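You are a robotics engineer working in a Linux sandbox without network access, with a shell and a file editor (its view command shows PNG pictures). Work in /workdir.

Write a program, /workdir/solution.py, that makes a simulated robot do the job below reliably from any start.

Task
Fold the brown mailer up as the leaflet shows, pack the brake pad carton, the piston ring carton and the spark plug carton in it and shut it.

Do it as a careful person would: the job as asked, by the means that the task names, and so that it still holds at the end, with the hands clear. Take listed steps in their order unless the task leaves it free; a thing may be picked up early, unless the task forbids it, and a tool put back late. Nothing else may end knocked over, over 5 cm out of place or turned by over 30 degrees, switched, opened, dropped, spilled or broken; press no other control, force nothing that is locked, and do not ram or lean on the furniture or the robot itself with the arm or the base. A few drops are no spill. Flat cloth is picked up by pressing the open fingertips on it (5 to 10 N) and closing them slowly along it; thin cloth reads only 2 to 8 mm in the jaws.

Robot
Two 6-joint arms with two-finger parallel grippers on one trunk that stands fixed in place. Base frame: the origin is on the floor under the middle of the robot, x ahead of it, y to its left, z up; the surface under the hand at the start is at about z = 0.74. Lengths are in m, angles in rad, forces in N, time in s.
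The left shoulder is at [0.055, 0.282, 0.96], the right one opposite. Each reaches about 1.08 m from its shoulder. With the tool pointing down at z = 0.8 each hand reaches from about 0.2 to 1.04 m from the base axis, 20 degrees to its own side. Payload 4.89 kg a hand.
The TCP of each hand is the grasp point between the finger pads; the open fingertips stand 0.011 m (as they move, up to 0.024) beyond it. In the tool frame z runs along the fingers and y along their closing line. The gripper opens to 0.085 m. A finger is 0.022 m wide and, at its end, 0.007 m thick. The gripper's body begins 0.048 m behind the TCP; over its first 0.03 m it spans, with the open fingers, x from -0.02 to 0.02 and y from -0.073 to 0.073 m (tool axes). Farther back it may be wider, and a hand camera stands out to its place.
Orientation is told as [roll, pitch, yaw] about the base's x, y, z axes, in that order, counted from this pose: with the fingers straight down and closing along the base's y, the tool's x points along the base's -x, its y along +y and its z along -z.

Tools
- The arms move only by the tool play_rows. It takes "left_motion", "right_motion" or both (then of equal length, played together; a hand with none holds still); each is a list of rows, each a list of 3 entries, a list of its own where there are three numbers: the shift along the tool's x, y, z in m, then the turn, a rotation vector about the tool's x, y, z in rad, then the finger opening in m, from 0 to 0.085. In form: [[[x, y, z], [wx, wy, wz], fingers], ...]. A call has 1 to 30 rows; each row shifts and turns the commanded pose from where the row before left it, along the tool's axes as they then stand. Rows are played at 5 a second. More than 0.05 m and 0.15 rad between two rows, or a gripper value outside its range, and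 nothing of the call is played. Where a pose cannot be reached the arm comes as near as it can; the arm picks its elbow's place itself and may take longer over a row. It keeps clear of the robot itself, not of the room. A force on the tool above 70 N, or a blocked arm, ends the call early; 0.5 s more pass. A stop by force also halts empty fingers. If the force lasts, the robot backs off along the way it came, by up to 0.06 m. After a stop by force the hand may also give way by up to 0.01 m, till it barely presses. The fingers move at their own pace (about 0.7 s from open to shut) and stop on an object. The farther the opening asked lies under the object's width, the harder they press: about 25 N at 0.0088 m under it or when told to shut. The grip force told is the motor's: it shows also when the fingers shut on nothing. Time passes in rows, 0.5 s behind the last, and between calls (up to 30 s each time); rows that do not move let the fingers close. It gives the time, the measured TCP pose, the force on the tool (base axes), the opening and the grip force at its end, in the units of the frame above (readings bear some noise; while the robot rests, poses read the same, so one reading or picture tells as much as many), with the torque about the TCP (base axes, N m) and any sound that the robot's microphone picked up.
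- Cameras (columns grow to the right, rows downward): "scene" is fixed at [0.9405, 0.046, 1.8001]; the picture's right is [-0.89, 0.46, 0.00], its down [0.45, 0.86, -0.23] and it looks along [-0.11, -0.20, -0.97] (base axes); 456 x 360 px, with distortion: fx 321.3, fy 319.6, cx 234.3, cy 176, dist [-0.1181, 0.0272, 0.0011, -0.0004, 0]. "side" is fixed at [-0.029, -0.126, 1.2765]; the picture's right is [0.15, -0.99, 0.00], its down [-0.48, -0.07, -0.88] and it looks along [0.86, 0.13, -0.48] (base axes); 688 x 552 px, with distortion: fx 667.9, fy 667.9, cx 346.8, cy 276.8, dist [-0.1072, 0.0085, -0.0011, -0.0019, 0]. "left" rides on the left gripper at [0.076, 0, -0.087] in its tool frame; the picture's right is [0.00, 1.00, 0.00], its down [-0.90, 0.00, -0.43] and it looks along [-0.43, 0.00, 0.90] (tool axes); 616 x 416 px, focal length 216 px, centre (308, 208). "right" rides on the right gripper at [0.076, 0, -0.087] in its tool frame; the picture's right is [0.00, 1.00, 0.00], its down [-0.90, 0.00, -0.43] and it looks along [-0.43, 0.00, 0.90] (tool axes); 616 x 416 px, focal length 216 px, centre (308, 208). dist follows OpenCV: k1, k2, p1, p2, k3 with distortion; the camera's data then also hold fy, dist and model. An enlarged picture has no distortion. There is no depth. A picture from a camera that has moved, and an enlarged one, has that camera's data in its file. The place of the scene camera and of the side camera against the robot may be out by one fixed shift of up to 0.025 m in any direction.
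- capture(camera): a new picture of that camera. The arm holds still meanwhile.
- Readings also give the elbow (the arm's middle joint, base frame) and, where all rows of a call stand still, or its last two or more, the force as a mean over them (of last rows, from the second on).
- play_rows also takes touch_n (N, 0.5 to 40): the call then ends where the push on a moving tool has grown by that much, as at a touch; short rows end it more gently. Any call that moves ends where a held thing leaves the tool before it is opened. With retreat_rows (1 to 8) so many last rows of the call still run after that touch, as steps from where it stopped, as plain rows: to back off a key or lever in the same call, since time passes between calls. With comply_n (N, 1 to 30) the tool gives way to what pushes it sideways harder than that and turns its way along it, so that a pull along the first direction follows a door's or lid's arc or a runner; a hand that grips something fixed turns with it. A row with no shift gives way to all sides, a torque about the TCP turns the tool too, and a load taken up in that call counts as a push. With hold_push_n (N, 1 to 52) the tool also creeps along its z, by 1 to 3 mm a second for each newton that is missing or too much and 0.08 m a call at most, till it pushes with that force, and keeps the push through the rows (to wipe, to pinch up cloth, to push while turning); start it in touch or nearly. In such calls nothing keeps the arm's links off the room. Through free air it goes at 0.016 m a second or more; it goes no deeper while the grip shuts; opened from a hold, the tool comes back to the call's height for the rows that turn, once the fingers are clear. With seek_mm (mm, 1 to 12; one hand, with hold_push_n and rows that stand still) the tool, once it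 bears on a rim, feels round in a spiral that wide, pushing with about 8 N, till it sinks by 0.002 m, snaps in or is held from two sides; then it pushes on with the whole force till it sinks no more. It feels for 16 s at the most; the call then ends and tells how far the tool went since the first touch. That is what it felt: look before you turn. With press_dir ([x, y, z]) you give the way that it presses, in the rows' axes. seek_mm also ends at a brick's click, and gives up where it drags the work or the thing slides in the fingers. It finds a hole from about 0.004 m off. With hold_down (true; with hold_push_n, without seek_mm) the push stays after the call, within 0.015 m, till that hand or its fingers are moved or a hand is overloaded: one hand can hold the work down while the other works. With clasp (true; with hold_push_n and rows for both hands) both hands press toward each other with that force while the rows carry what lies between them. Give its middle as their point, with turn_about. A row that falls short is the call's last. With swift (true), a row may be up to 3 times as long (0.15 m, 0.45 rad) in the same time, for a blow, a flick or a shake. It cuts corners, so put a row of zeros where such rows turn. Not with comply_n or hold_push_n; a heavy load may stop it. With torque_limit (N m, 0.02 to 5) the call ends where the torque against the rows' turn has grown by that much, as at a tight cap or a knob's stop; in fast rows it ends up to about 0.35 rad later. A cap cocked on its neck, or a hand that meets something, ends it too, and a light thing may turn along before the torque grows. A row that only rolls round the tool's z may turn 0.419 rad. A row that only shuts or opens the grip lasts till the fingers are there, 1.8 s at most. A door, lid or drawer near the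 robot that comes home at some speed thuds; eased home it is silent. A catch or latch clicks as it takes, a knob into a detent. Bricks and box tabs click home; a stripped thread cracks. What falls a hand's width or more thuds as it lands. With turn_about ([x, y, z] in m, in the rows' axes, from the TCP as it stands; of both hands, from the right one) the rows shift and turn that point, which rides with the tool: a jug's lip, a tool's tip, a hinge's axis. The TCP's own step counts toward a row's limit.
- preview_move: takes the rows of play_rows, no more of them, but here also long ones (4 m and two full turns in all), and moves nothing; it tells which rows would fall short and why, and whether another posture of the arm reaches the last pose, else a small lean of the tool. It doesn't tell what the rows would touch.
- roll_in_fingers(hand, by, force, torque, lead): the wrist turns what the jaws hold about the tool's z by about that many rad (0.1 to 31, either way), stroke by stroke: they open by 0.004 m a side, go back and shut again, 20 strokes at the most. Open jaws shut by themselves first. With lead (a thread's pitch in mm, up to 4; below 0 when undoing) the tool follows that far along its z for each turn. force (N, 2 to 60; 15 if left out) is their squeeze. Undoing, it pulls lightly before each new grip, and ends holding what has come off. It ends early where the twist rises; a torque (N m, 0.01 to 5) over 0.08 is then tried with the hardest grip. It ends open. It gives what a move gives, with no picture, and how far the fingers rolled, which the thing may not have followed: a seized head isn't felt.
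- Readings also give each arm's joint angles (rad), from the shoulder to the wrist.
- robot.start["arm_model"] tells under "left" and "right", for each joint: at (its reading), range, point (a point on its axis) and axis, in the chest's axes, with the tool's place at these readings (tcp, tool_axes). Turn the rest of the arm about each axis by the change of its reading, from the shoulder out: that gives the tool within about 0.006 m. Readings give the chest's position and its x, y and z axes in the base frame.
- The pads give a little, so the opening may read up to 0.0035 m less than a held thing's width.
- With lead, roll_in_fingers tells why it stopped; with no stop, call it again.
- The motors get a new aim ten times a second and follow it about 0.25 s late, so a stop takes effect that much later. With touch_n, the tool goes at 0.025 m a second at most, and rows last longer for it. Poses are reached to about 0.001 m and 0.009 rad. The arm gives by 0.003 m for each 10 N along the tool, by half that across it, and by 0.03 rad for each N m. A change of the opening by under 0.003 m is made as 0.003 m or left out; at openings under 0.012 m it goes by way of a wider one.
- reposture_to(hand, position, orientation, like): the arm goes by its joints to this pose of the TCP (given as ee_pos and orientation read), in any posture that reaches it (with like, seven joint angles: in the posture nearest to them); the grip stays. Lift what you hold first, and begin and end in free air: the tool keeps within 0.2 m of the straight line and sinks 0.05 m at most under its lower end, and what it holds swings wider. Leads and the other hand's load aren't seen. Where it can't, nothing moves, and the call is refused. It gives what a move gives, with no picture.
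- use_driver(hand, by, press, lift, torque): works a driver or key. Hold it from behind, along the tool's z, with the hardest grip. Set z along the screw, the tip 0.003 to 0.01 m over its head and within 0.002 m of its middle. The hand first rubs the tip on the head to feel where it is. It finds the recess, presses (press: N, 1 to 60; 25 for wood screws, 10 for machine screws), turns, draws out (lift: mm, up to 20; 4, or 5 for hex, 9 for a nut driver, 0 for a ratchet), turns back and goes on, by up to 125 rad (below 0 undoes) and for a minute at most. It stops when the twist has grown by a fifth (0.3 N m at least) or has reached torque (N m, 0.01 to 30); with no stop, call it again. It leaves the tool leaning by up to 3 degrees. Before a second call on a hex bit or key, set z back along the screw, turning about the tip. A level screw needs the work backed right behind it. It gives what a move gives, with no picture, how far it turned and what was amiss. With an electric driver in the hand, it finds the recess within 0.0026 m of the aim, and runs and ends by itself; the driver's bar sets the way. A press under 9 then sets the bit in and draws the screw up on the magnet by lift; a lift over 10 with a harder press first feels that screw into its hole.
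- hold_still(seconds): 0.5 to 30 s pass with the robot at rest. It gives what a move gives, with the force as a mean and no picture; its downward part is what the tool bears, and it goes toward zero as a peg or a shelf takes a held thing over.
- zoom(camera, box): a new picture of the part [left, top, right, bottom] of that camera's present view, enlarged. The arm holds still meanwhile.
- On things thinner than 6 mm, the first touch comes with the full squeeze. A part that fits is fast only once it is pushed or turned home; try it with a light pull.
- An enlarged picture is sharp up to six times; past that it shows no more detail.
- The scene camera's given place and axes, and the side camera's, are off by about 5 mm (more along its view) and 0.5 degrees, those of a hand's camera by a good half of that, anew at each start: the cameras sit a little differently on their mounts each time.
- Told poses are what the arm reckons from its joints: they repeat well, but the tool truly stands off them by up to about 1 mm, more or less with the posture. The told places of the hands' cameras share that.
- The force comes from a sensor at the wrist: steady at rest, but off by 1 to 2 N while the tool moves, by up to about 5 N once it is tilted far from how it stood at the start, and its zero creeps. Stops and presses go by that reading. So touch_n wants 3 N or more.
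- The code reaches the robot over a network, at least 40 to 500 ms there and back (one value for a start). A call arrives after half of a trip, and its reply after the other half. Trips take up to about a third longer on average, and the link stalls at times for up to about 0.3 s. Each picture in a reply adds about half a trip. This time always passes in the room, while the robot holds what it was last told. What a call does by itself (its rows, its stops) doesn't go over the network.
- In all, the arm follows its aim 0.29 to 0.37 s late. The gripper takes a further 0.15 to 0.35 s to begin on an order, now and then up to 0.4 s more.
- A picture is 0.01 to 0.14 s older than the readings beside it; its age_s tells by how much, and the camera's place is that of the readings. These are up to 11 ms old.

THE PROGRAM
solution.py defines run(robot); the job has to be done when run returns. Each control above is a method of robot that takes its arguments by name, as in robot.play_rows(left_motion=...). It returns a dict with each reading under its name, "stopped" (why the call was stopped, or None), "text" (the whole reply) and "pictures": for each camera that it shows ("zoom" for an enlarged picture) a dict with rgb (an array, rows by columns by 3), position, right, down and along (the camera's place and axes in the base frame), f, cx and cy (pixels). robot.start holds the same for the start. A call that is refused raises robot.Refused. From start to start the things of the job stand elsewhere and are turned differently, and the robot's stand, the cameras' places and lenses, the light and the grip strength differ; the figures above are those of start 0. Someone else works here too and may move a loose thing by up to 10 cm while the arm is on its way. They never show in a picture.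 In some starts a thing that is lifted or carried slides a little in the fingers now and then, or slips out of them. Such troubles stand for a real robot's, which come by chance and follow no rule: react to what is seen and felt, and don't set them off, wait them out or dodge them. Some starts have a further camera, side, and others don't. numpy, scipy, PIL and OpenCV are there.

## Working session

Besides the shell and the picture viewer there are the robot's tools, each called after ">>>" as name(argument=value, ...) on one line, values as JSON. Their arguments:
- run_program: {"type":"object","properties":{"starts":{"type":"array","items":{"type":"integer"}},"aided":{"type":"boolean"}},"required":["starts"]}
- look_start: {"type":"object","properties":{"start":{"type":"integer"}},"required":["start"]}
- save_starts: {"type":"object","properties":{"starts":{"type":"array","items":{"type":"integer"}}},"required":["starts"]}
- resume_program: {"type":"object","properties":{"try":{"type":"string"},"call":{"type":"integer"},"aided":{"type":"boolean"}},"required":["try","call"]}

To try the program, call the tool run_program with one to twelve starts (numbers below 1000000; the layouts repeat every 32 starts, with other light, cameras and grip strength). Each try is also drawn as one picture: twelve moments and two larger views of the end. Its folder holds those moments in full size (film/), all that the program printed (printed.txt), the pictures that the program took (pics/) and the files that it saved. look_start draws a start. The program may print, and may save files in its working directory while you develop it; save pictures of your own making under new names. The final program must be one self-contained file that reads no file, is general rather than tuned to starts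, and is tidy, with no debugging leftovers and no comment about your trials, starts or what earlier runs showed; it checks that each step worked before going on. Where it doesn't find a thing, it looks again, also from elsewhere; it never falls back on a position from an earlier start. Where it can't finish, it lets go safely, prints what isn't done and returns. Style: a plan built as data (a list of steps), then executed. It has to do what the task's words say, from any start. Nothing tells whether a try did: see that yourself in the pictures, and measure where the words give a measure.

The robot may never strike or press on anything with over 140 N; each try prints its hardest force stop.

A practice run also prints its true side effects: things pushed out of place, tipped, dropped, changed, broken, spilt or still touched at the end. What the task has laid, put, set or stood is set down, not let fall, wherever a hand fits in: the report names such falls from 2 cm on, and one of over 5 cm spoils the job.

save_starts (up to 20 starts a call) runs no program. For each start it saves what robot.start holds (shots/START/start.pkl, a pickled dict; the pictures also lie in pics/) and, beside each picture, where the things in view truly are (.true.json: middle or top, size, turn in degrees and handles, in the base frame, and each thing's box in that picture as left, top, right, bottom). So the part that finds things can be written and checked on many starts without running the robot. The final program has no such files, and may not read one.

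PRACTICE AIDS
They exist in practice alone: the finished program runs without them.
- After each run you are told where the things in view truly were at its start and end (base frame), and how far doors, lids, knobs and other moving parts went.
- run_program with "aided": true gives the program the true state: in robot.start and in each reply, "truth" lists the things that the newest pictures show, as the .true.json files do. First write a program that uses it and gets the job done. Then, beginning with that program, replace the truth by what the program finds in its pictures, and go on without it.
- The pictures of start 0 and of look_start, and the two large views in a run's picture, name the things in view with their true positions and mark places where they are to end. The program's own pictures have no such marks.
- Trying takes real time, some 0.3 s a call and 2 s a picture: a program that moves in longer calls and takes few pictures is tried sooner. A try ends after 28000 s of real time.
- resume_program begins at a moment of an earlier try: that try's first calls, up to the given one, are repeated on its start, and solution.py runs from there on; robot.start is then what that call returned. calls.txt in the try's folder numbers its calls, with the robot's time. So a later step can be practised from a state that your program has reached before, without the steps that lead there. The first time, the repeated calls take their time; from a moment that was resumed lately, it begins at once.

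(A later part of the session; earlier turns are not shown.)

>>> run_program(starts=[2,6,7,8,10,14,19,20,21,25,27,30])

```text
start 2: the program ran to its end; ended at 13 s after 6 calls; force stops 0; side effects: none; picture: runs/043_start2/film.png
truly, at the start (base frame, m): brown mailer middle [0.774, -0.047, 0.741], turned 58.0 degrees; brake pad carton middle [0.746, 0.231, 0.751], turned -40.0 degrees; brown mailer inside top [0.771, -0.045, 0.743], turned 58.0 degrees; piston ring carton middle [0.534, 0.241, 0.749], turned 158.0 degrees; spark plug carton middle [0.956, -0.286, 0.752], turned 110.0 degrees; brown mailer tuck flap middle [0.563, 0.087, 0.741], turned to -0.0 degrees (shut 90.0, open 0.0); brown mailer left inner wall middle [0.675, -0.203, 0.741], turned to 0.0 degrees (shut 90.0, open 0.0); brown mailer right lid wing middle [0.686, 0.134, 0.741], turned to 0.0 degrees (shut 90.0, open 0.0); brown mailer lid middle [0.631, 0.044, 0.741], turned to -0.0 degrees (shut 90.0, open 0.0); brown mailer left wall top middle [0.691, -0.178, 0.741], turned to 0.0 degrees (shut 90.0, open 0.0); brown mailer left back ear middle [0.638, -0.104, 0.741], turned to 0.0 degrees (shut 90.0, open 0.0); brown mailer left outer wall middle [0.707, -0.153, 0.741], turned to -0.0 degrees (shut 90.0, open 0.0); brown mailer left lid wing middle [0.572, -0.045, 0.741], turned to 0.0 degrees (shut 90.0, open 0.0); brown mailer left front ear middle [0.78, -0.194, 0.741], turned to -0.0 degrees (shut 90.0, open 0.0); brown mailer right back ear middle [0.768, 0.1, 0.741], turned to 0.0 degrees (shut 90.0, open 0.0); brown mailer back wall middle [0.702, -0.001, 0.741], turned to -0.0 degrees (shut 90.0, open 0.0)
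truly, at the end (base frame, m): brown mailer middle [0.774, -0.047, 0.741], turned 58.0 degrees; brake pad carton middle [0.746, 0.231, 0.751], turned -40.0 degrees; brown mailer inside top [0.771, -0.045, 0.743], turned 58.0 degrees; piston ring carton middle [0.534, 0.241, 0.749], turned 158.0 degrees; spark plug carton middle [0.956, -0.286, 0.752], turned 110.0 degrees; brown mailer left outer wall middle [0.707, -0.153, 0.741], turned to -0.0 degrees (shut 90.0, open 0.0); brown mailer left wall top middle [0.691, -0.178, 0.741], turned to 0.0 degrees (shut 90.0, open 0.0); brown mailer left inner wall middle [0.675, -0.203, 0.741], turned to 0.0 degrees (shut 90.0, open 0.0); brown mailer left front ear middle [0.78, -0.194, 0.741], turned to -0.0 degrees (shut 90.0, open 0.0); brown mailer lid middle [0.631, 0.044, 0.741], turned to -0.0 degrees (shut 90.0, open 0.0); brown mailer left back ear middle [0.638, -0.104, 0.741], turned to 0.0 degrees (shut 90.0, open 0.0); brown mailer back wall middle [0.702, -0.001, 0.741], turned to -0.0 degrees (shut 90.0, open 0.0); brown mailer right lid wing middle [0.686, 0.134, 0.741], turned to 0.0 degrees (shut 90.0, open 0.0); brown mailer tuck flap middle [0.563, 0.087, 0.741], turned to -0.0 degrees (shut 90.0, open 0.0); brown mailer front wall middle [0.846, -0.093, 0.741], turned to 0.0 degrees (shut 90.0, open 0.0); brown mailer right back ear middle [0.768, 0.1, 0.741], turned to 0.0 degrees (shut 90.0, open 0.0)
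truly, parts that move: brown mailer tuck flap turns from 90 (shut) to 0 (open) degrees: -0 at the start, -0 to -0 on the way, -0 at the end; brown mailer left inner wall turns from 90 (shut) to 0 (open) degrees: 0 at the start, 0 to 0 on the way, 0 at the end; brown mailer right lid wing turns from 90 (shut) to 0 (open) degrees: 0 at the start, 0 to 0 on the way, 0 at the end; brown mailer lid turns from 90 (shut) to 0 (open) degrees: -0 at the start, -0 to -0 on the way, -0 at the end; brown mailer left wall top turns from 90 (shut) to 0 (open) degrees: 0 at the start, 0 to 0 on the way, 0 at the end; brown mailer left back ear turns from 90 (shut) to 0 (open) degrees: 0 at the start, 0 to 0 on the way, 0 at the end; brown mailer left outer wall turns from 90 (shut) to 0 (open) degrees: -0 at the start, -0 to -0 on the way, -0 at the end; brown mailer left lid wing turns from 90 (shut) to 0 (open) degrees: 0 at the start, 0 to 0 on the way, 0 at the end

start 6: the program ran to its end; ended at 13 s after 6 calls; force stops 0; side effects: none; picture: runs/043_start6/film.png
truly, at the start (base frame, m): brown mailer middle [0.726, -0.133, 0.741], turned 170.0 degrees; brake pad carton middle [0.756, 0.178, 0.751], turned 97.0 degrees; brown mailer inside top [0.725, -0.137, 0.743], turned 170.0 degrees; piston ring carton middle [0.557, 0.032, 0.749], turned 37.0 degrees; spark plug carton middle [0.936, -0.385, 0.752], turned -56.0 degrees; brown mailer right lid wing middle [0.592, -0.284, 0.741], turned to 0.0 degrees (shut 90.0, open 0.0); brown mailer tuck flap middle [0.684, -0.379, 0.741], turned to -0.0 degrees (shut 90.0, open 0.0); brown mailer right back ear middle [0.592, -0.196, 0.741], turned to 0.0 degrees (shut 90.0, open 0.0); brown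 mailer lid middle [0.697, -0.3, 0.741], turned to -0.0 degrees (shut 90.0, open 0.0); brown mailer back wall middle [0.711, -0.217, 0.741], turned to -0.0 degrees (shut 90.0, open 0.0); brown mailer right wall top middle [0.573, -0.107, 0.741], turned to 0.0 degrees (shut 90.0, open 0.0); brown mailer right inner wall middle [0.544, -0.102, 0.741], turned to 0.0 degrees (shut 90.0, open 0.0); brown mailer right outer wall middle [0.602, -0.112, 0.741], turned to -0.0 degrees (shut 90.0, open 0.0); brown mailer left lid wing middle [0.802, -0.319, 0.741], turned to 0.0 degrees (shut 90.0, open 0.0); brown mailer left back ear middle [0.831, -0.236, 0.741], turned to 0.0 degrees (shut 90.0, open 0.0); brown mailer right front ear middle [0.621, -0.03, 0.741], turned to -0.0 degrees (shut 90.0, open 0.0)
truly, at the end (base frame, m): brown mailer middle [0.726, -0.133, 0.741], turned 170.0 degrees; brake pad carton middle [0.756, 0.178, 0.751], turned 97.0 degrees; brown mailer inside top [0.725, -0.137, 0.743], turned 170.0 degrees; piston ring carton middle [0.557, 0.032, 0.749], turned 37.0 degrees; spark plug carton middle [0.936, -0.385, 0.752], turned -56.0 degrees; brown mailer lid middle [0.697, -0.3, 0.741], turned to -0.0 degrees (shut 90.0, open 0.0); brown mailer left lid wing middle [0.802, -0.319, 0.741], turned to 0.0 degrees (shut 90.0, open 0.0); brown mailer back wall middle [0.711, -0.217, 0.741], turned to -0.0 degrees (shut 90.0, open 0.0); brown mailer right outer wall middle [0.602, -0.112, 0.741], turned to -0.0 degrees (shut 90.0, open 0.0); brown mailer left back ear middle [0.831, -0.236, 0.741], turned to 0.0 degrees (shut 90.0, open 0.0); brown mailer right wall top middle [0.573, -0.107, 0.741], turned to 0.0 degrees (shut 90.0, open 0.0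); brown mailer right front ear middle [0.621, -0.03, 0.741], turned to -0.0 degrees (shut 90.0, open 0.0); brown mailer tuck flap middle [0.684, -0.379, 0.741], turned to -0.0 degrees (shut 90.0, open 0.0); brown mailer right inner wall middle [0.544, -0.102, 0.741], turned to 0.0 degrees (shut 90.0, open 0.0); brown mailer right back ear middle [0.592, -0.196, 0.741], turned to 0.0 degrees (shut 90.0, open 0.0); brown mailer front wall middle [0.74, -0.049, 0.741], turned to 0.0 degrees (shut 90.0, open 0.0)
truly, parts that move: brown mailer right lid wing turns from 90 (shut) to 0 (open) degrees: 0 at the start, 0 to 0 on the way, 0 at the end; brown mailer tuck flap turns from 90 (shut) to 0 (open) degrees: -0 at the start, -0 to -0 on the way, -0 at the end; brown mailer right back ear turns from 90 (shut) to 0 (open) degrees: 0 at the start, 0 to 0 on the way, 0 at the end; brown mailer lid turns from 90 (shut) to 0 (open) degrees: -0 at the start, -0 to -0 on the way, -0 at the end; brown mailer back wall turns from 90 (shut) to 0 (open) degrees: -0 at the start, -0 to -0 on the way, -0 at the end; brown mailer right wall top turns from 90 (shut) to 0 (open) degrees: 0 at the start, 0 to 0 on the way, 0 at the end; brown mailer right inner wall turns from 90 (shut) to 0 (open) degrees: 0 at the start, 0 to 0 on the way, 0 at the end; brown mailer right outer wall turns from 90 (shut) to 0 (open) degrees: -0 at the start, -0 to -0 on the way, -0 at the end

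start 7: the program ran to its end; ended at 12 s after 6 calls; force stops 0; side effects: none; picture: runs/043_start7/film.png
truly, at the start (base frame, m): brown mailer middle [0.699, -0.082, 0.741], turned -72.0 degrees; brake pad carton middle [0.614, 0.165, 0.751], turned 52.0 degrees; brown mailer inside top [0.702, -0.081, 0.743], turned -72.0 degrees; piston ring carton middle [0.495, 0.078, 0.749], turned 75.0 degrees; spark plug carton middle [0.94, -0.378, 0.752], turned -3.0 degrees; brown mailer left inner wall middle [0.64, 0.093, 0.741], turned to 0.0 degrees (shut 90.0, open 0.0); brown mailer left wall top middle [0.65, 0.065, 0.741], turned to 0.0 degrees (shut 90.0, open 0.0); brown mailer left outer wall middle [0.659, 0.036, 0.741], turned to -0.0 degrees (shut 90.0, open 0.0); brown mailer left front ear middle [0.58, 0.006, 0.741], turned to -0.0 degrees (shut 90.0, open 0.0); brown mailer right front ear middle [0.657, -0.223, 0.741], turned to -0.0 degrees (shut 90.0, open 0.0); brown mailer left back ear middle [0.74, 0.059, 0.741], turned to 0.0 degrees (shut 90.0, open 0.0); brown mailer right inner wall middle [0.757, -0.257, 0.741], turned to 0.0 degrees (shut 90.0, open 0.0); brown mailer right wall top middle [0.748, -0.229, 0.741], turned to 0.0 degrees (shut 90.0, open 0.0); brown mailer right outer wall middle [0.738, -0.201, 0.741], turned to -0.0 degrees (shut 90.0, open 0.0); brown mailer left lid wing middle [0.827, 0.073, 0.741], turned to 0.0 degrees (shut 90.0, open 0.0); brown mailer front wall middle [0.618, -0.109, 0.741], turned to 0.0 degrees (shut 90.0, open 0.0)
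truly, at the end (base frame, m): brown mailer middle [0.699, -0.082, 0.741], turned -72.0 degrees; brake pad carton middle [0.614, 0.165, 0.751], turned 52.0 degrees; brown mailer inside top [0.702, -0.081, 0.743], turned -72.0 degrees; piston ring carton middle [0.495, 0.078, 0.749], turned 75.0 degrees; spark plug carton middle [0.94, -0.378, 0.752], turned -3.0 degrees; brown mailer right outer wall middle [0.738, -0.201, 0.741], turned to -0.0 degrees (shut 90.0, open 0.0); brown mailer right wall top middle [0.748, -0.229, 0.741], turned to 0.0 degrees (shut 90.0, open 0.0); brown mailer right inner wall middle [0.757, -0.257, 0.741], turned to 0.0 degrees (shut 90.0, open 0.0); brown mailer right front ear middle [0.657, -0.223, 0.741], turned to -0.0 degrees (shut 90.0, open 0.0); brown mailer left outer wall middle [0.659, 0.036, 0.741], turned to -0.0 degrees (shut 90.0, open 0.0); brown mailer right back ear middle [0.817, -0.17, 0.741], turned to 0.0 degrees (shut 90.0, open 0.0); brown mailer left wall top middle [0.65, 0.065, 0.741], turned to 0.0 degrees (shut 90.0, open 0.0); brown mailer left back ear middle [0.74, 0.059, 0.741], turned to 0.0 degrees (shut 90.0, open 0.0); brown mailer left inner wall middle [0.64, 0.093, 0.741], turned to 0.0 degrees (shut 90.0, open 0.0); brown mailer left front ear middle [0.58, 0.006, 0.741], turned to -0.0 degrees (shut 90.0, open 0.0); brown mailer front wall middle [0.618, -0.109, 0.741], turned to 0.0 degrees (shut 90.0, open 0.0)
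truly, parts that move: brown mailer left inner wall turns from 90 (shut) to 0 (open) degrees: 0 at the start, 0 to 0 on the way, 0 at the end; brown mailer left wall top turns from 90 (shut) to 0 (open) degrees: 0 at the start, 0 to 0 on the way, 0 at the end; brown mailer left outer wall turns from 90 (shut) to 0 (open) degrees: -0 at the start, -0 to -0 on the way, -0 at the end; brown mailer left front ear turns from 90 (shut) to 0 (open) degrees: -0 at the start, -0 to -0 on the way, -0 at the end; brown mailer right front ear turns from 90 (shut) to 0 (open) degrees: -0 at the start, -0 to -0 on the way, -0 at the end; brown mailer left back ear turns from 90 (shut) to 0 (open) degrees: 0 at the start, 0 to 0 on the way, 0 at the end; brown mailer right inner wall turns from 90 (shut) to 0 (open) degrees: 0 at the start, 0 to 0 on the way, 0 at the end; brown mailer right wall top turns from 90 (shut) to 0 (open) degrees: 0 at the start, 0 to 0 on the way, 0 at the end

start 8: the program ran to its end; ended at 12 s after 6 calls; force stops 0; side effects: none; picture: runs/043_start8/film.png
truly, at the start (base frame, m): brown mailer middle [0.772, -0.046, 0.741], turned -52.0 degrees; brake pad carton middle [0.514, 0.053, 0.751], turned -70.0 degrees; brown mailer inside top [0.775, -0.044, 0.743], turned -52.0 degrees; piston ring carton middle [0.727, 0.223, 0.749], turned 88.0 degrees; spark plug carton middle [0.99, -0.378, 0.752], turned 117.0 degrees; brown mailer left inner wall middle [0.658, 0.098, 0.741], turned to 0.0 degrees (shut 90.0, open 0.0); brown mailer left lid wing middle [0.841, 0.143, 0.741], turned to 0.0 degrees (shut 90.0, open 0.0); brown mailer left back ear middle [0.763, 0.101, 0.741], turned to 0.0 degrees (shut 90.0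, open 0.0); brown mailer right front ear middle [0.781, -0.193, 0.741], turned to -0.0 degrees (shut 90.0, open 0.0); brown mailer front wall middle [0.705, -0.099, 0.741], turned to 0.0 degrees (shut 90.0, open 0.0); brown mailer left wall top middle [0.676, 0.075, 0.741], turned to 0.0 degrees (shut 90.0, open 0.0); brown mailer left outer wall middle [0.695, 0.052, 0.741], turned to -0.0 degrees (shut 90.0, open 0.0); brown mailer left front ear middle [0.631, -0.004, 0.741], turned to -0.0 degrees (shut 90.0, open 0.0); brown mailer right outer wall middle [0.85, -0.144, 0.741], turned to -0.0 degrees (shut 90.0, open 0.0); brown mailer lid middle [0.905, 0.059, 0.741], turned to -0.0 degrees (shut 90.0, open 0.0); brown mailer right wall top middle [0.868, -0.168, 0.741], turned to 0.0 degrees (shut 90.0, open 0.0)
truly, at the end (base frame, m): brown mailer middle [0.772, -0.046, 0.741], turned -52.0 degrees; brake pad carton middle [0.514, 0.053, 0.751], turned -70.0 degrees; brown mailer inside top [0.775, -0.044, 0.743], turned -52.0 degrees; piston ring carton middle [0.727, 0.223, 0.749], turned 88.0 degrees; spark plug carton middle [0.99, -0.378, 0.752], turned 117.0 degrees; brown mailer right front ear middle [0.781, -0.193, 0.741], turned to -0.0 degrees (shut 90.0, open 0.0); brown mailer right outer wall middle [0.85, -0.144, 0.741], turned to -0.0 degrees (shut 90.0, open 0.0); brown mailer right wall top middle [0.868, -0.168, 0.741], turned to 0.0 degrees (shut 90.0, open 0.0); brown mailer right inner wall middle [0.887, -0.191, 0.741], turned to 0.0 degrees (shut 90.0, open 0.0); brown mailer left outer wall middle [0.695, 0.052, 0.741], turned to -0.0 degrees (shut 90.0, open 0.0); brown mailer left back ear middle [0.763, 0.101, 0.741], turned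 to 0.0 degrees (shut 90.0, open 0.0); brown mailer left wall top middle [0.676, 0.075, 0.741], turned to 0.0 degrees (shut 90.0, open 0.0); brown mailer front wall middle [0.705, -0.099, 0.741], turned to 0.0 degrees (shut 90.0, open 0.0); brown mailer left inner wall middle [0.658, 0.098, 0.741], turned to 0.0 degrees (shut 90.0, open 0.0); brown mailer right back ear middle [0.913, -0.089, 0.741], turned to 0.0 degrees (shut 90.0, open 0.0); brown mailer back wall middle [0.839, 0.007, 0.741], turned to -0.0 degrees (shut 90.0, open 0.0)
truly, parts that move: brown mailer left inner wall turns from 90 (shut) to 0 (open) degrees: 0 at the start, 0 to 0 on the way, 0 at the end; brown mailer left lid wing turns from 90 (shut) to 0 (open) degrees: 0 at the start, 0 to 0 on the way, 0 at the end; brown mailer left back ear turns from 90 (shut) to 0 (open) degrees: 0 at the start, 0 to 0 on the way, 0 at the end; brown mailer right front ear turns from 90 (shut) to 0 (open) degrees: -0 at the start, -0 to -0 on the way, -0 at the end; brown mailer front wall turns from 90 (shut) to 0 (open) degrees: 0 at the start, 0 to 0 on the way, 0 at the end; brown mailer left wall top turns from 90 (shut) to 0 (open) degrees: 0 at the start, 0 to 0 on the way, 0 at the end; brown mailer left outer wall turns from 90 (shut) to 0 (open) degrees: -0 at the start, -0 to -0 on the way, -0 at the end; brown mailer left front ear turns from 90 (shut) to 0 (open) degrees: -0 at the start, -0 to -0 on the way, -0 at the end

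start 10: the program ran to its end; ended at 13 s after 6 calls; force stops 0; side effects: none; picture: runs/043_start10/film.png
truly, at the start (base frame, m): brown mailer middle [0.708, -0.182, 0.741], turned -38.0 degrees; brake pad carton middle [0.749, 0.196, 0.751], turned 172.0 degrees; brown mailer inside top [0.71, -0.179, 0.743], turned -38.0 degrees; piston ring carton middle [0.695, 0.091, 0.749], turned 23.0 degrees; spark plug carton middle [0.952, -0.235, 0.752], turned -48.0 degrees; brown mailer front wall middle [0.655, -0.249, 0.741], turned to 0.0 degrees (shut 90.0, open 0.0); brown mailer right front ear middle [0.751, -0.323, 0.741], turned to -0.0 degrees (shut 90.0, open 0.0); brown mailer left front ear middle [0.561, -0.174, 0.741], turned to -0.0 degrees (shut 90.0, open 0.0); brown mailer right outer wall middle [0.806, -0.26, 0.741], turned to -0.0 degrees (shut 90.0, open 0.0); brown mailer left inner wall middle [0.563, -0.068, 0.741], turned to 0.0 degrees (shut 90.0, open 0.0); brown mailer left back ear middle [0.665, -0.041, 0.741], turned to 0.0 degrees (shut 90.0, open 0.0); brown mailer left lid wing middle [0.73, 0.018, 0.741], turned to 0.0 degrees (shut 90.0, open 0.0); brown mailer right wall top middle [0.829, -0.278, 0.741], turned to 0.0 degrees (shut 90.0, open 0.0); brown mailer left outer wall middle [0.61, -0.105, 0.741], turned to -0.0 degrees (shut 90.0, open 0.0); brown mailer left wall top middle [0.586, -0.086, 0.741], turned to 0.0 degrees (shut 90.0, open 0.0); brown mailer right inner wall middle [0.853, -0.296, 0.741], turned to 0.0 degrees (shut 90.0, open 0.0)
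truly, at the end (base frame, m): brown mailer middle [0.708, -0.182, 0.741], turned -38.0 degrees; brake pad carton middle [0.749, 0.196, 0.751], turned 172.0 degrees; brown mailer inside top [0.71, -0.179, 0.743], turned -38.0 degrees; piston ring carton middle [0.695, 0.091, 0.749], turned 23.0 degrees; spark plug carton middle [0.952, -0.235, 0.752], turned -48.0 degrees; brown mailer right front ear middle [0.751, -0.323, 0.741], turned to -0.0 degrees (shut 90.0, open 0.0); brown mailer right outer wall middle [0.806, -0.26, 0.741], turned to -0.0 degrees (shut 90.0, open 0.0); brown mailer front wall middle [0.655, -0.249, 0.741], turned to 0.0 degrees (shut 90.0, open 0.0); brown mailer left back ear middle [0.665, -0.041, 0.741], turned to 0.0 degrees (shut 90.0, open 0.0); brown mailer right wall top middle [0.829, -0.278, 0.741], turned to 0.0 degrees (shut 90.0, open 0.0); brown mailer left outer wall middle [0.61, -0.105, 0.741], turned to -0.0 degrees (shut 90.0, open 0.0); brown mailer left wall top middle [0.586, -0.086, 0.741], turned to 0.0 degrees (shut 90.0, open 0.0); brown mailer right inner wall middle [0.853, -0.296, 0.741], turned to 0.0 degrees (shut 90.0, open 0.0); brown mailer left inner wall middle [0.563, -0.068, 0.741], turned to 0.0 degrees (shut 90.0, open 0.0); brown mailer left lid wing middle [0.73, 0.018, 0.741], turned to 0.0 degrees (shut 90.0, open 0.0); brown mailer back wall middle [0.761, -0.115, 0.741], turned to -0.0 degrees (shut 90.0, open 0.0)
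truly, parts that move: brown mailer front wall turns from 90 (shut) to 0 (open) degrees: 0 at the start, 0 to 0 on the way, 0 at the end; brown mailer right front ear turns from 90 (shut) to 0 (open) degrees: -0 at the start, -0 to -0 on the way, -0 at the end; brown mailer left front ear turns from 90 (shut) to 0 (open) degrees: -0 at the start, -0 to -0 on the way, -0 at the end; brown mailer right outer wall turns from 90 (shut) to 0 (open) degrees: -0 at the start, -0 to -0 on the way, -0 at the end; brown mailer left inner wall turns from 90 (shut) to 0 (open) degrees: 0 at the start, 0 to 0 on the way, 0 at the end; brown mailer left back ear turns from 90 (shut) to 0 (open) degrees: 0 at the start, 0 to 0 on the way, 0 at the end; brown mailer left lid wing turns from 90 (shut) to 0 (open) degrees: 0 at the start, 0 to 0 on the way, 0 at the end; brown mailer right wall top turns from 90 (shut) to 0 (open) degrees: 0 at the start, 0 to 0 on the way, 0 at the end

start 14: the program ran to its end; ended at 13 s after 6 calls; force stops 0; side effects: none; picture: runs/043_start14/film.png
truly, at the start (base frame, m): brown mailer middle [0.743, -0.12, 0.741], turned -25.0 degrees; brake pad carton middle [0.604, 0.141, 0.751], turned -38.0 degrees; brown mailer inside top [0.745, -0.116, 0.743], turned -25.0 degrees; piston ring carton middle [0.696, 0.17, 0.749], turned -84.0 degrees; spark plug carton middle [0.953, -0.347, 0.752], turned -21.0 degrees; brown mailer left lid wing middle [0.72, 0.08, 0.741], turned to 0.0 degrees (shut 90.0, open 0.0); brown mailer right front ear middle [0.817, -0.248, 0.741], turned to -0.0 degrees (shut 90.0, open 0.0); brown mailer front wall middle [0.707, -0.197, 0.741], turned to 0.0 degrees (shut 90.0, open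 0.0); brown mailer left back ear middle [0.67, 0.007, 0.741], turned to 0.0 degrees (shut 90.0, open 0.0); brown mailer left front ear middle [0.598, -0.145, 0.741], turned to -0.0 degrees (shut 90.0, open 0.0); brown mailer tuck flap middle [0.849, 0.106, 0.741], turned to -0.0 degrees (shut 90.0, open 0.0); brown mailer left inner wall middle [0.576, -0.042, 0.741], turned to 0.0 degrees (shut 90.0, open 0.0); brown mailer lid middle [0.815, 0.033, 0.741], turned to -0.0 degrees (shut 90.0, open 0.0); brown mailer left wall top middle [0.603, -0.054, 0.741], turned to 0.0 degrees (shut 90.0, open 0.0); brown mailer left outer wall middle [0.63, -0.067, 0.741], turned to -0.0 degrees (shut 90.0, open 0.0); brown mailer right outer wall middle [0.857, -0.173, 0.741], turned to -0.0 degrees (shut 90.0, open 0.0)
truly, at the end (base frame, m): brown mailer middle [0.743, -0.12, 0.741], turned -25.0 degrees; brake pad carton middle [0.604, 0.141, 0.751], turned -38.0 degrees; brown mailer inside top [0.745, -0.116, 0.743], turned -25.0 degrees; piston ring carton middle [0.696, 0.17, 0.749], turned -84.0 degrees; spark plug carton middle [0.953, -0.347, 0.752], turned -21.0 degrees; brown mailer front wall middle [0.707, -0.197, 0.741], turned to 0.0 degrees (shut 90.0, open 0.0); brown mailer right front ear middle [0.817, -0.248, 0.741], turned to -0.0 degrees (shut 90.0, open 0.0); brown mailer left back ear middle [0.67, 0.007, 0.741], turned to 0.0 degrees (shut 90.0, open 0.0); brown mailer right outer wall middle [0.857, -0.173, 0.741], turned to -0.0 degrees (shut 90.0, open 0.0); brown mailer left lid wing middle [0.72, 0.08, 0.741], turned to 0.0 degrees (shut 90.0, open 0.0); brown mailer left outer wall middle [0.63, -0.067, 0.741], turned to -0.0 degrees (shut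 90.0, open 0.0); brown mailer right wall top middle [0.884, -0.186, 0.741], turned to 0.0 degrees (shut 90.0, open 0.0); brown mailer left wall top middle [0.603, -0.054, 0.741], turned to 0.0 degrees (shut 90.0, open 0.0); brown mailer back wall middle [0.78, -0.042, 0.741], turned to -0.0 degrees (shut 90.0, open 0.0); brown mailer left inner wall middle [0.576, -0.042, 0.741], turned to 0.0 degrees (shut 90.0, open 0.0); brown mailer right inner wall middle [0.91, -0.198, 0.741], turned to 0.0 degrees (shut 90.0, open 0.0)
truly, parts that move: brown mailer left lid wing turns from 90 (shut) to 0 (open) degrees: 0 at the start, 0 to 0 on the way, 0 at the end; brown mailer right front ear turns from 90 (shut) to 0 (open) degrees: -0 at the start, -0 to -0 on the way, -0 at the end; brown mailer front wall turns from 90 (shut) to 0 (open) degrees: 0 at the start, 0 to 0 on the way, 0 at the end; brown mailer left back ear turns from 90 (shut) to 0 (open) degrees: 0 at the start, 0 to 0 on the way, 0 at the end; brown mailer left front ear turns from 90 (shut) to 0 (open) degrees: -0 at the start, -0 to -0 on the way, -0 at the end; brown mailer tuck flap turns from 90 (shut) to 0 (open) degrees: -0 at the start, -0 to -0 on the way, -0 at the end; brown mailer left inner wall turns from 90 (shut) to 0 (open) degrees: 0 at the start, 0 to 0 on the way, 0 at the end; brown mailer lid turns from 90 (shut) to 0 (open) degrees: -0 at the start, -0 to -0 on the way, -0 at the end

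start 19: the program ran to its end; ended at 13 s after 6 calls; force stops 0; side effects: none; picture: runs/043_start19/film.png
truly, at the start (base frame, m): brown mailer middle [0.636, -0.119, 0.741], turned -60.0 degrees; brake pad carton middle [0.674, 0.156, 0.751], turned -73.0 degrees; brown mailer inside top [0.639, -0.117, 0.743], turned -60.0 degrees; piston ring carton middle [0.535, 0.149, 0.749], turned -15.0 degrees; spark plug carton middle [0.851, -0.279, 0.752], turned 121.0 degrees; brown mailer right front ear middle [0.624, -0.265, 0.741], turned to -0.0 degrees (shut 90.0, open 0.0); brown mailer left lid wing middle [0.729, 0.06, 0.741], turned to 0.0 degrees (shut 90.0, open 0.0); brown mailer left back ear middle [0.647, 0.028, 0.741], turned to 0.0 degrees (shut 90.0, open 0.0); brown mailer front wall middle [0.562, -0.162, 0.741], turned to 0.0 degrees (shut 90.0, open 0.0); brown mailer left inner wall middle [0.542, 0.04, 0.741], turned to 0.0 degrees (shut 90.0, open 0.0); brown mailer right outer wall middle [0.699, -0.226, 0.741], turned to -0.0 degrees (shut 90.0, open 0.0); brown mailer left wall top middle [0.557, 0.015, 0.741], turned to 0.0 degrees (shut 90.0, open 0.0); brown mailer right wall top middle [0.714, -0.252, 0.741], turned to 0.0 degrees (shut 90.0, open 0.0); brown mailer right inner wall middle [0.729, -0.277, 0.741], turned to 0.0 degrees (shut 90.0, open 0.0); brown mailer left outer wall middle [0.572, -0.011, 0.741], turned to -0.0 degrees (shut 90.0, open 0.0); brown mailer lid middle [0.782, -0.033, 0.741], turned to -0.0 degrees (shut 90.0, open 0.0)
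truly, at the end (base frame, m): brown mailer middle [0.636, -0.119, 0.741], turned -60.0 degrees; brake pad carton middle [0.674, 0.156, 0.751], turned -73.0 degrees; brown mailer inside top [0.639, -0.117, 0.743], turned -60.0 degrees; piston ring carton middle [0.535, 0.149, 0.749], turned -15.0 degrees; spark plug carton middle [0.851, -0.279, 0.752], turned 121.0 degrees; brown mailer right outer wall middle [0.699, -0.226, 0.741], turned to -0.0 degrees (shut 90.0, open 0.0); brown mailer right wall top middle [0.714, -0.252, 0.741], turned to 0.0 degrees (shut 90.0, open 0.0); brown mailer right front ear middle [0.624, -0.265, 0.741], turned to -0.0 degrees (shut 90.0, open 0.0); brown mailer right inner wall middle [0.729, -0.277, 0.741], turned to 0.0 degrees (shut 90.0, open 0.0); brown mailer left outer wall middle [0.572, -0.011, 0.741], turned to -0.0 degrees (shut 90.0, open 0.0); brown mailer left wall top middle [0.557, 0.015, 0.741], turned to 0.0 degrees (shut 90.0, open 0.0); brown mailer left back ear middle [0.647, 0.028, 0.741], turned to 0.0 degrees (shut 90.0, open 0.0); brown mailer left inner wall middle [0.542, 0.04, 0.741], turned to 0.0 degrees (shut 90.0, open 0.0); brown mailer right back ear middle [0.769, -0.18, 0.741], turned to 0.0 degrees (shut 90.0, open 0.0); brown mailer front wall middle [0.562, -0.162, 0.741], turned to 0.0 degrees (shut 90.0, open 0.0); brown mailer left front ear middle [0.502, -0.057, 0.741], turned to -0.0 degrees (shut 90.0, open 0.0)
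truly, parts that move: brown mailer right front ear turns from 90 (shut) to 0 (open) degrees: -0 at the start, -0 to -0 on the way, -0 at the end; brown mailer left lid wing turns from 90 (shut) to 0 (open) degrees: 0 at the start, 0 to 0 on the way, 0 at the end; brown mailer left back ear turns from 90 (shut) to 0 (open) degrees: 0 at the start, 0 to 0 on the way, 0 at the end; brown mailer front wall turns from 90 (shut) to 0 (open) degrees: 0 at the start, 0 to 0 on the way, 0 at the end; brown mailer left inner wall turns from 90 (shut) to 0 (open) degrees: 0 at the start, 0 to 0 on the way, 0 at the end; brown mailer right outer wall turns from 90 (shut) to 0 (open) degrees: -0 at the start, -0 to -0 on the way, -0 at the end; brown mailer left wall top turns from 90 (shut) to 0 (open) degrees: 0 at the start, 0 to 0 on the way, 0 at the end; brown mailer right wall top turns from 90 (shut) to 0 (open) degrees: 0 at the start, 0 to 0 on the way, 0 at the end

start 20: the program ran to its end; ended at 12 s after 6 calls; force stops 0; side effects: none; picture: runs/043_start20/film.png
truly, at the start (base frame, m): brown mailer middle [0.694, -0.12, 0.741], turned -107.0 degrees; brake pad carton middle [0.605, 0.134, 0.751], turned 108.0 degrees; brown mailer inside top [0.698, -0.121, 0.743], turned -107.0 degrees; piston ring carton middle [0.501, 0.09, 0.749], turned 167.0 degrees; spark plug carton middle [1.043, -0.361, 0.752], turned 142.0 degrees; brown mailer right inner wall middle [0.64, -0.296, 0.741], turned to -0.0 degrees (shut 90.0, open 0.0); brown mailer right wall top middle [0.649, -0.268, 0.741], turned to -0.0 degrees (shut 90.0, open 0.0); brown mailer right outer wall middle [0.658, -0.24, 0.741], turned to -0.0 degrees (shut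 90.0, open 0.0); brown mailer right back ear middle [0.739, -0.26, 0.741], turned to 0.0 degrees (shut 90.0, open 0.0); brown mailer right front ear middle [0.578, -0.211, 0.741], turned to -0.0 degrees (shut 90.0, open 0.0); brown mailer right lid wing middle [0.827, -0.271, 0.741], turned to 0.0 degrees (shut 90.0, open 0.0); brown mailer back wall middle [0.776, -0.145, 0.741], turned to -0.0 degrees (shut 90.0, open 0.0); brown mailer front wall middle [0.612, -0.095, 0.741], turned to 0.0 degrees (shut 90.0, open 0.0); brown mailer lid middle [0.856, -0.169, 0.741], turned to -0.0 degrees (shut 90.0, open 0.0); brown mailer left front ear middle [0.649, 0.02, 0.741], turned to -0.0 degrees (shut 90.0, open 0.0); brown mailer tuck flap middle [0.933, -0.193, 0.741], turned to -0.0 degrees (shut 90.0, open 0.0)
truly, at the end (base frame, m): brown mailer middle [0.694, -0.12, 0.741], turned -107.0 degrees; brake pad carton middle [0.605, 0.134, 0.751], turned 108.0 degrees; brown mailer inside top [0.698, -0.121, 0.743], turned -107.0 degrees; piston ring carton middle [0.501, 0.09, 0.749], turned 167.0 degrees; spark plug carton middle [1.043, -0.361, 0.752], turned 142.0 degrees; brown mailer right back ear middle [0.739, -0.26, 0.741], turned to 0.0 degrees (shut 90.0, open 0.0); brown mailer right lid wing middle [0.827, -0.271, 0.741], turned to 0.0 degrees (shut 90.0, open 0.0); brown mailer right outer wall middle [0.658, -0.24, 0.741], turned to -0.0 degrees (shut 90.0, open 0.0); brown mailer right wall top middle [0.649, -0.268, 0.741], turned to -0.0 degrees (shut 90.0, open 0.0); brown mailer front wall middle [0.612, -0.095, 0.741], turned to 0.0 degrees (shut 90.0, open 0.0); brown mailer back wall middle [0.776, -0.145, 0.741], turned to -0.0 degrees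 (shut 90.0, open 0.0); brown mailer left front ear middle [0.649, 0.02, 0.741], turned to -0.0 degrees (shut 90.0, open 0.0); brown mailer right inner wall middle [0.64, -0.296, 0.741], turned to -0.0 degrees (shut 90.0, open 0.0); brown mailer left outer wall middle [0.73, 0.0, 0.741], turned to -0.0 degrees (shut 90.0, open 0.0); brown mailer lid middle [0.856, -0.169, 0.741], turned to -0.0 degrees (shut 90.0, open 0.0); brown mailer left wall top middle [0.739, 0.028, 0.741], turned to 0.0 degrees (shut 90.0, open 0.0)
truly, parts that move: brown mailer right inner wall turns from 90 (shut) to 0 (open) degrees: -0 at the start, -0 to -0 on the way, -0 at the end; brown mailer right wall top turns from 90 (shut) to 0 (open) degrees: -0 at the start, -0 to -0 on the way, -0 at the end; brown mailer right outer wall turns from 90 (shut) to 0 (open) degrees: -0 at the start, -0 to -0 on the way, -0 at the end; brown mailer right back ear turns from 90 (shut) to 0 (open) degrees: 0 at the start, 0 to 0 on the way, 0 at the end; brown mailer right front ear turns from 90 (shut) to 0 (open) degrees: -0 at the start, -0 to -0 on the way, -0 at the end; brown mailer right lid wing turns from 90 (shut) to 0 (open) degrees: 0 at the start, 0 to 0 on the way, 0 at the end; brown mailer back wall turns from 90 (shut) to 0 (open) degrees: -0 at the start, -0 to -0 on the way, -0 at the end; brown mailer front wall turns from 90 (shut) to 0 (open) degrees: 0 at the start, 0 to 0 on the way, 0 at the end

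start 21: the program ran to its end; ended at 12 s after 6 calls; force stops 0; side effects: none; picture: runs/043_start21/film.png
truly, at the start (base frame, m): brown mailer middle [0.704, -0.081, 0.741], turned -171.0 degrees; brake pad carton middle [0.618, 0.107, 0.751], turned -77.0 degrees; brown mailer inside top [0.705, -0.084, 0.743], turned -171.0 degrees; piston ring carton middle [0.783, 0.128, 0.749], turned 159.0 degrees; spark plug carton middle [0.963, -0.275, 0.752], turned -162.0 degrees; brown mailer right lid wing middle [0.628, -0.267, 0.741], turned to 0.0 degrees (shut 90.0, open 0.0); brown mailer right back ear middle [0.599, -0.183, 0.741], turned to 0.0 degrees (shut 90.0, open 0.0); brown mailer lid middle [0.732, -0.248, 0.741], turned to -0.0 degrees (shut 90.0, open 0.0); brown mailer tuck flap middle [0.745, -0.327, 0.741], turned to -0.0 degrees (shut 90.0, open 0.0); brown mailer right wall top middle [0.552, -0.106, 0.741], turned to 0.0 degrees (shut 90.0, open 0.0); brown mailer back wall middle [0.718, -0.165, 0.741], turned to -0.0 degrees (shut 90.0, open 0.0); brown mailer right inner wall middle [0.523, -0.111, 0.741], turned to 0.0 degrees (shut 90.0, open 0.0); brown mailer right outer wall middle [0.581, -0.101, 0.741], turned to -0.0 degrees (shut 90.0, open 0.0); brown mailer front wall middle [0.69, 0.004, 0.741], turned to 0.0 degrees (shut 90.0, open 0.0); brown mailer left lid wing middle [0.837, -0.232, 0.741], turned to 0.0 degrees (shut 90.0, open 0.0); brown mailer left front ear middle [0.81, 0.022, 0.741], turned to -0.0 degrees (shut 90.0, open 0.0)
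truly, at the end (base frame, m): brown mailer middle [0.704, -0.081, 0.741], turned -171.0 degrees; brake pad carton middle [0.618, 0.107, 0.751], turned -77.0 degrees; brown mailer inside top [0.705, -0.084, 0.743], turned -171.0 degrees; piston ring carton middle [0.783, 0.128, 0.749], turned 159.0 degrees; spark plug carton middle [0.963, -0.275, 0.752], turned -162.0 degrees; brown mailer lid middle [0.732, -0.248, 0.741], turned to -0.0 degrees (shut 90.0, open 0.0); brown mailer back wall middle [0.718, -0.165, 0.741], turned to -0.0 degrees (shut 90.0, open 0.0); brown mailer tuck flap middle [0.745, -0.327, 0.741], turned to -0.0 degrees (shut 90.0, open 0.0); brown mailer left lid wing middle [0.837, -0.232, 0.741], turned to 0.0 degrees (shut 90.0, open 0.0); brown mailer right outer wall middle [0.581, -0.101, 0.741], turned to -0.0 degrees (shut 90.0, open 0.0); brown mailer right front ear middle [0.571, -0.017, 0.741], turned to -0.0 degrees (shut 90.0, open 0.0); brown mailer front wall middle [0.69, 0.004, 0.741], turned to 0.0 degrees (shut 90.0, open 0.0); brown mailer right lid wing middle [0.628, -0.267, 0.741], turned to 0.0 degrees (shut 90.0, open 0.0); brown mailer right wall top middle [0.552, -0.106, 0.741], turned to 0.0 degrees (shut 90.0, open 0.0); brown mailer left back ear middle [0.837, -0.144, 0.741], turned to 0.0 degrees (shut 90.0, open 0.0); brown mailer right back ear middle [0.599, -0.183, 0.741], turned to 0.0 degrees (shut 90.0, open 0.0)
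truly, parts that move: brown mailer right lid wing turns from 90 (shut) to 0 (open) degrees: 0 at the start, 0 to 0 on the way, 0 at the end; brown mailer right back ear turns from 90 (shut) to 0 (open) degrees: 0 at the start, 0 to 0 on the way, 0 at the end; brown mailer lid turns from 90 (shut) to 0 (open) degrees: -0 at the start, -0 to -0 on the way, -0 at the end; brown mailer tuck flap turns from 90 (shut) to 0 (open) degrees: -0 at the start, -0 to -0 on the way, -0 at the end; brown mailer right wall top turns from 90 (shut) to 0 (open) degrees: 0 at the start, 0 to 0 on the way, 0 at the end; brown mailer back wall turns from 90 (shut) to 0 (open) degrees: -0 at the start, -0 to -0 on the way, -0 at the end; brown mailer right inner wall turns from 90 (shut) to 0 (open) degrees: 0 at the start, 0 to 0 on the way, 0 at the end; brown mailer right outer wall turns from 90 (shut) to 0 (open) degrees: -0 at the start, -0 to -0 on the way, -0 at the end

start 25: the program ran to its end; ended at 14 s after 6 calls; force stops 0; side effects: none; picture: runs/043_start25/film.png
truly, at the start (base frame, m): brown mailer middle [0.729, -0.165, 0.741], turned -81.0 degrees; brake pad carton middle [0.552, 0.035, 0.751], turned -72.0 degrees; brown mailer inside top [0.733, -0.164, 0.743], turned -81.0 degrees; piston ring carton middle [0.673, 0.171, 0.749], turned -5.0 degrees; spark plug carton middle [0.93, -0.393, 0.752], turned 35.0 degrees; brown mailer right inner wall middle [0.758, -0.347, 0.741], turned to 0.0 degrees (shut 90.0, open 0.0); brown mailer right front ear middle [0.665, -0.298, 0.741], turned to -0.0 degrees (shut 90.0, open 0.0); brown mailer right wall top middle [0.754, -0.318, 0.741], turned to 0.0 degrees (shut 90.0, open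 0.0); brown mailer right outer wall middle [0.749, -0.288, 0.741], turned to -0.0 degrees (shut 90.0, open 0.0); brown mailer left inner wall middle [0.699, 0.017, 0.741], turned to 0.0 degrees (shut 90.0, open 0.0); brown mailer left wall top middle [0.704, -0.012, 0.741], turned to 0.0 degrees (shut 90.0, open 0.0); brown mailer left outer wall middle [0.709, -0.042, 0.741], turned to -0.0 degrees (shut 90.0, open 0.0); brown mailer left front ear middle [0.626, -0.059, 0.741], turned to -0.0 degrees (shut 90.0, open 0.0); brown mailer right back ear middle [0.831, -0.271, 0.741], turned to 0.0 degrees (shut 90.0, open 0.0); brown mailer left back ear middle [0.792, -0.032, 0.741], turned to 0.0 degrees (shut 90.0, open 0.0); brown mailer front wall middle [0.645, -0.179, 0.741], turned to 0.0 degrees (shut 90.0, open 0.0)
truly, at the end (base frame, m): brown mailer middle [0.729, -0.165, 0.741], turned -81.0 degrees; brake pad carton middle [0.552, 0.035, 0.751], turned -72.0 degrees; brown mailer inside top [0.733, -0.164, 0.743], turned -81.0 degrees; piston ring carton middle [0.673, 0.171, 0.749], turned -5.0 degrees; spark plug carton middle [0.93, -0.393, 0.752], turned 35.0 degrees; brown mailer right outer wall middle [0.749, -0.288, 0.741], turned to -0.0 degrees (shut 90.0, open 0.0); brown mailer right wall top middle [0.754, -0.318, 0.741], turned to 0.0 degrees (shut 90.0, open 0.0); brown mailer right inner wall middle [0.758, -0.347, 0.741], turned to 0.0 degrees (shut 90.0, open 0.0); brown mailer right back ear middle [0.831, -0.271, 0.741], turned to 0.0 degrees (shut 90.0, open 0.0); brown mailer left outer wall middle [0.709, -0.042, 0.741], turned to -0.0 degrees (shut 90.0, open 0.0); brown mailer left wall top middle [0.704, -0.012, 0.741],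 turned to 0.0 degrees (shut 90.0, open 0.0); brown mailer right front ear middle [0.665, -0.298, 0.741], turned to -0.0 degrees (shut 90.0, open 0.0); brown mailer left front ear middle [0.626, -0.059, 0.741], turned to -0.0 degrees (shut 90.0, open 0.0); brown mailer left inner wall middle [0.699, 0.017, 0.741], turned to 0.0 degrees (shut 90.0, open 0.0); brown mailer left back ear middle [0.792, -0.032, 0.741], turned to 0.0 degrees (shut 90.0, open 0.0); brown mailer front wall middle [0.645, -0.179, 0.741], turned to 0.0 degrees (shut 90.0, open 0.0)
truly, parts that move: brown mailer right inner wall turns from 90 (shut) to 0 (open) degrees: 0 at the start, 0 to 0 on the way, 0 at the end; brown mailer right front ear turns from 90 (shut) to 0 (open) degrees: -0 at the start, -0 to -0 on the way, -0 at the end; brown mailer right wall top turns from 90 (shut) to 0 (open) degrees: 0 at the start, 0 to 0 on the way, 0 at the end; brown mailer right outer wall turns from 90 (shut) to 0 (open) degrees: -0 at the start, -0 to -0 on the way, -0 at the end; brown mailer left inner wall turns from 90 (shut) to 0 (open) degrees: 0 at the start, 0 to 0 on the way, 0 at the end; brown mailer left wall top turns from 90 (shut) to 0 (open) degrees: 0 at the start, 0 to 0 on the way, 0 at the end; brown mailer left outer wall turns from 90 (shut) to 0 (open) degrees: -0 at the start, -0 to -0 on the way, -0 at the end; brown mailer left front ear turns from 90 (shut) to 0 (open) degrees: -0 at the start, -0 to -0 on the way, -0 at the end

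start 27: the program ran to its end; ended at 12 s after 6 calls; force stops 0; side effects: none; picture: runs/043_start27/film.png
truly, at the start (base frame, m): brown mailer middle [0.742, 0.002, 0.741], turned -161.0 degrees; brake pad carton middle [0.548, 0.081, 0.751], turned 53.0 degrees; brown mailer inside top [0.744, -0.002, 0.743], turned -161.0 degrees; piston ring carton middle [0.777, 0.227, 0.749], turned 101.0 degrees; spark plug carton middle [1.021, -0.423, 0.752], turned 81.0 degrees; brown mailer right lid wing middle [0.697, -0.194, 0.741], turned to 0.0 degrees (shut 90.0, open 0.0); brown mailer tuck flap middle [0.823, -0.234, 0.741], turned to -0.0 degrees (shut 90.0, open 0.0); brown mailer front wall middle [0.715, 0.083, 0.741], turned to 0.0 degrees (shut 90.0, open 0.0); brown mailer right back ear middle [0.655, -0.117, 0.741], turned to 0.0 degrees (shut 90.0, open 0.0); brown mailer lid middle [0.797, -0.158, 0.741], turned to -0.0 degrees (shut 90.0, open 0.0); brown mailer right front ear middle [0.601, 0.043, 0.741], turned to -0.0 degrees (shut 90.0, open 0.0); brown mailer back wall middle [0.77, -0.079, 0.741], turned to -0.0 degrees (shut 90.0, open 0.0); brown mailer left front ear middle [0.829, 0.121, 0.741], turned to -0.0 degrees (shut 90.0, open 0.0); brown mailer right wall top middle [0.596, -0.048, 0.741], turned to 0.0 degrees (shut 90.0, open 0.0); brown mailer right inner wall middle [0.568, -0.058, 0.741], turned to 0.0 degrees (shut 90.0, open 0.0); brown mailer right outer wall middle [0.624, -0.038, 0.741], turned to -0.0 degrees (shut 90.0, open 0.0)
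truly, at the end (base frame, m): brown mailer middle [0.742, 0.002, 0.741], turned -161.0 degrees; brake pad carton middle [0.548, 0.081, 0.751], turned 53.0 degrees; brown mailer inside top [0.744, -0.002, 0.743], turned -161.0 degrees; piston ring carton middle [0.777, 0.227, 0.749], turned 101.0 degrees; spark plug carton middle [1.021, -0.423, 0.752], turned 81.0 degrees; brown mailer lid middle [0.797, -0.158, 0.741], turned to -0.0 degrees (shut 90.0, open 0.0); brown mailer right lid wing middle [0.697, -0.194, 0.741], turned to 0.0 degrees (shut 90.0, open 0.0); brown mailer tuck flap middle [0.823, -0.234, 0.741], turned to -0.0 degrees (shut 90.0, open 0.0); brown mailer front wall middle [0.715, 0.083, 0.741], turned to 0.0 degrees (shut 90.0, open 0.0); brown mailer back wall middle [0.77, -0.079, 0.741], turned to -0.0 degrees (shut 90.0, open 0.0); brown mailer right back ear middle [0.655, -0.117, 0.741], turned to 0.0 degrees (shut 90.0, open 0.0); brown mailer right front ear middle [0.601, 0.043, 0.741], turned to -0.0 degrees (shut 90.0, open 0.0); brown mailer right outer wall middle [0.624, -0.038, 0.741], turned to -0.0 degrees (shut 90.0, open 0.0); brown mailer right wall top middle [0.596, -0.048, 0.741], turned to 0.0 degrees (shut 90.0, open 0.0); brown mailer left lid wing middle [0.899, -0.125, 0.741], turned to 0.0 degrees (shut 90.0, open 0.0); brown mailer right inner wall middle [0.568, -0.058, 0.741], turned to 0.0 degrees (shut 90.0, open 0.0)
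truly, parts that move: brown mailer right lid wing turns from 90 (shut) to 0 (open) degrees: 0 at the start, 0 to 0 on the way, 0 at the end; brown mailer tuck flap turns from 90 (shut) to 0 (open) degrees: -0 at the start, -0 to -0 on the way, -0 at the end; brown mailer front wall turns from 90 (shut) to 0 (open) degrees: 0 at the start, 0 to 0 on the way, 0 at the end; brown mailer right back ear turns from 90 (shut) to 0 (open) degrees: 0 at the start, 0 to 0 on the way, 0 at the end; brown mailer lid turns from 90 (shut) to 0 (open) degrees: -0 at the start, -0 to -0 on the way, -0 at the end; brown mailer right front ear turns from 90 (shut) to 0 (open) degrees: -0 at the start, -0 to -0 on the way, -0 at the end; brown mailer back wall turns from 90 (shut) to 0 (open) degrees: -0 at the start, -0 to -0 on the way, -0 at the end; brown mailer left front ear turns from 90 (shut) to 0 (open) degrees: -0 at the start, -0 to -0 on the way, -0 at the end

start 30: the program ran to its end; ended at 12 s after 6 calls; force stops 0; side effects: none; picture: runs/043_start30/film.png
truly, at the start (base frame, m): brown mailer middle [0.77, -0.094, 0.742], turned -52.0 degrees; brake pad carton middle [0.623, 0.278, 0.751], turned -91.0 degrees; brown mailer inside top [0.773, -0.092, 0.743], turned -52.0 degrees; piston ring carton middle [0.845, 0.239, 0.749], turned -5.0 degrees; spark plug carton middle [1.026, -0.235, 0.752], turned -133.0 degrees; brown mailer front wall middle [0.703, -0.146, 0.741], turned to 0.0 degrees (shut 90.0, open 0.0); brown mailer left front ear middle [0.63, -0.05, 0.742], turned to 0.0 degrees (shut 90.0, open 0.0); brown mailer right front ear middle [0.777, -0.241, 0.741], turned to -0.0 degrees (shut 90.0, open 0.0); brown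 mailer left inner wall middle [0.658, 0.052, 0.742], turned to 0.0 degrees (shut 90.0, open 0.0); brown mailer left wall top middle [0.676, 0.029, 0.742], turned to -0.0 degrees (shut 90.0, open 0.0); brown mailer left outer wall middle [0.694, 0.005, 0.742], turned to 0.0 degrees (shut 90.0, open 0.0); brown mailer right outer wall middle [0.846, -0.193, 0.742], turned to 0.0 degrees (shut 90.0, open 0.0); brown mailer left back ear middle [0.763, 0.053, 0.742], turned to 0.0 degrees (shut 90.0, open 0.0); brown mailer right wall top middle [0.865, -0.217, 0.742], turned to -0.0 degrees (shut 90.0, open 0.0); brown mailer right inner wall middle [0.882, -0.24, 0.742], turned to -0.0 degrees (shut 90.0, open 0.0); brown mailer left lid wing middle [0.841, 0.094, 0.742], turned to 0.0 degrees (shut 90.0, open 0.0)
truly, at the end (base frame, m): brown mailer middle [0.77, -0.094, 0.742], turned -52.0 degrees; brake pad carton middle [0.623, 0.278, 0.751], turned -91.0 degrees; brown mailer inside top [0.773, -0.092, 0.743], turned -52.0 degrees; piston ring carton middle [0.845, 0.239, 0.749], turned -5.0 degrees; spark plug carton middle [1.026, -0.235, 0.752], turned -133.0 degrees; brown mailer right outer wall middle [0.846, -0.193, 0.742], turned to 0.0 degrees (shut 90.0, open 0.0); brown mailer right wall top middle [0.865, -0.217, 0.742], turned to -0.0 degrees (shut 90.0, open 0.0); brown mailer right front ear middle [0.777, -0.241, 0.741], turned to -0.0 degrees (shut 90.0, open 0.0); brown mailer right inner wall middle [0.882, -0.24, 0.742], turned to -0.0 degrees (shut 90.0, open 0.0); brown mailer left outer wall middle [0.694, 0.005, 0.742], turned to 0.0 degrees (shut 90.0, open 0.0); brown mailer left back ear middle [0.763, 0.053, 0.742], turned to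 0.0 degrees (shut 90.0, open 0.0); brown mailer left wall top middle [0.676, 0.029, 0.742], turned to -0.0 degrees (shut 90.0, open 0.0); brown mailer right back ear middle [0.911, -0.139, 0.742], turned to 0.0 degrees (shut 90.0, open 0.0); brown mailer left inner wall middle [0.658, 0.052, 0.742], turned to 0.0 degrees (shut 90.0, open 0.0); brown mailer front wall middle [0.703, -0.146, 0.741], turned to 0.0 degrees (shut 90.0, open 0.0); brown mailer back wall middle [0.838, -0.042, 0.742], turned to -0.0 degrees (shut 90.0, open 0.0)
truly, parts that move: brown mailer front wall turns from 90 (shut) to 0 (open) degrees: 0 at the start, 0 to 0 on the way, 0 at the end; brown mailer left front ear turns from 90 (shut) to 0 (open) degrees: 0 at the start, 0 to 0 on the way, 0 at the end; brown mailer right front ear turns from 90 (shut) to 0 (open) degrees: -0 at the start, -0 to -0 on the way, -0 at the end; brown mailer left inner wall turns from 90 (shut) to 0 (open) degrees: 0 at the start, 0 to 0 on the way, 0 at the end; brown mailer left wall top turns from 90 (shut) to 0 (open) degrees: -0 at the start, -0 to -0 on the way, -0 at the end; brown mailer left outer wall turns from 90 (shut) to 0 (open) degrees: 0 at the start, 0 to 0 on the way, 0 at the end; brown mailer right outer wall turns from 90 (shut) to 0 (open) degrees: 0 at the start, 0 to 0 on the way, 0 at the end; brown mailer left back ear turns from 90 (shut) to 0 (open) degrees: 0 at the start, 0 to 0 on the way, 0 at the end
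```

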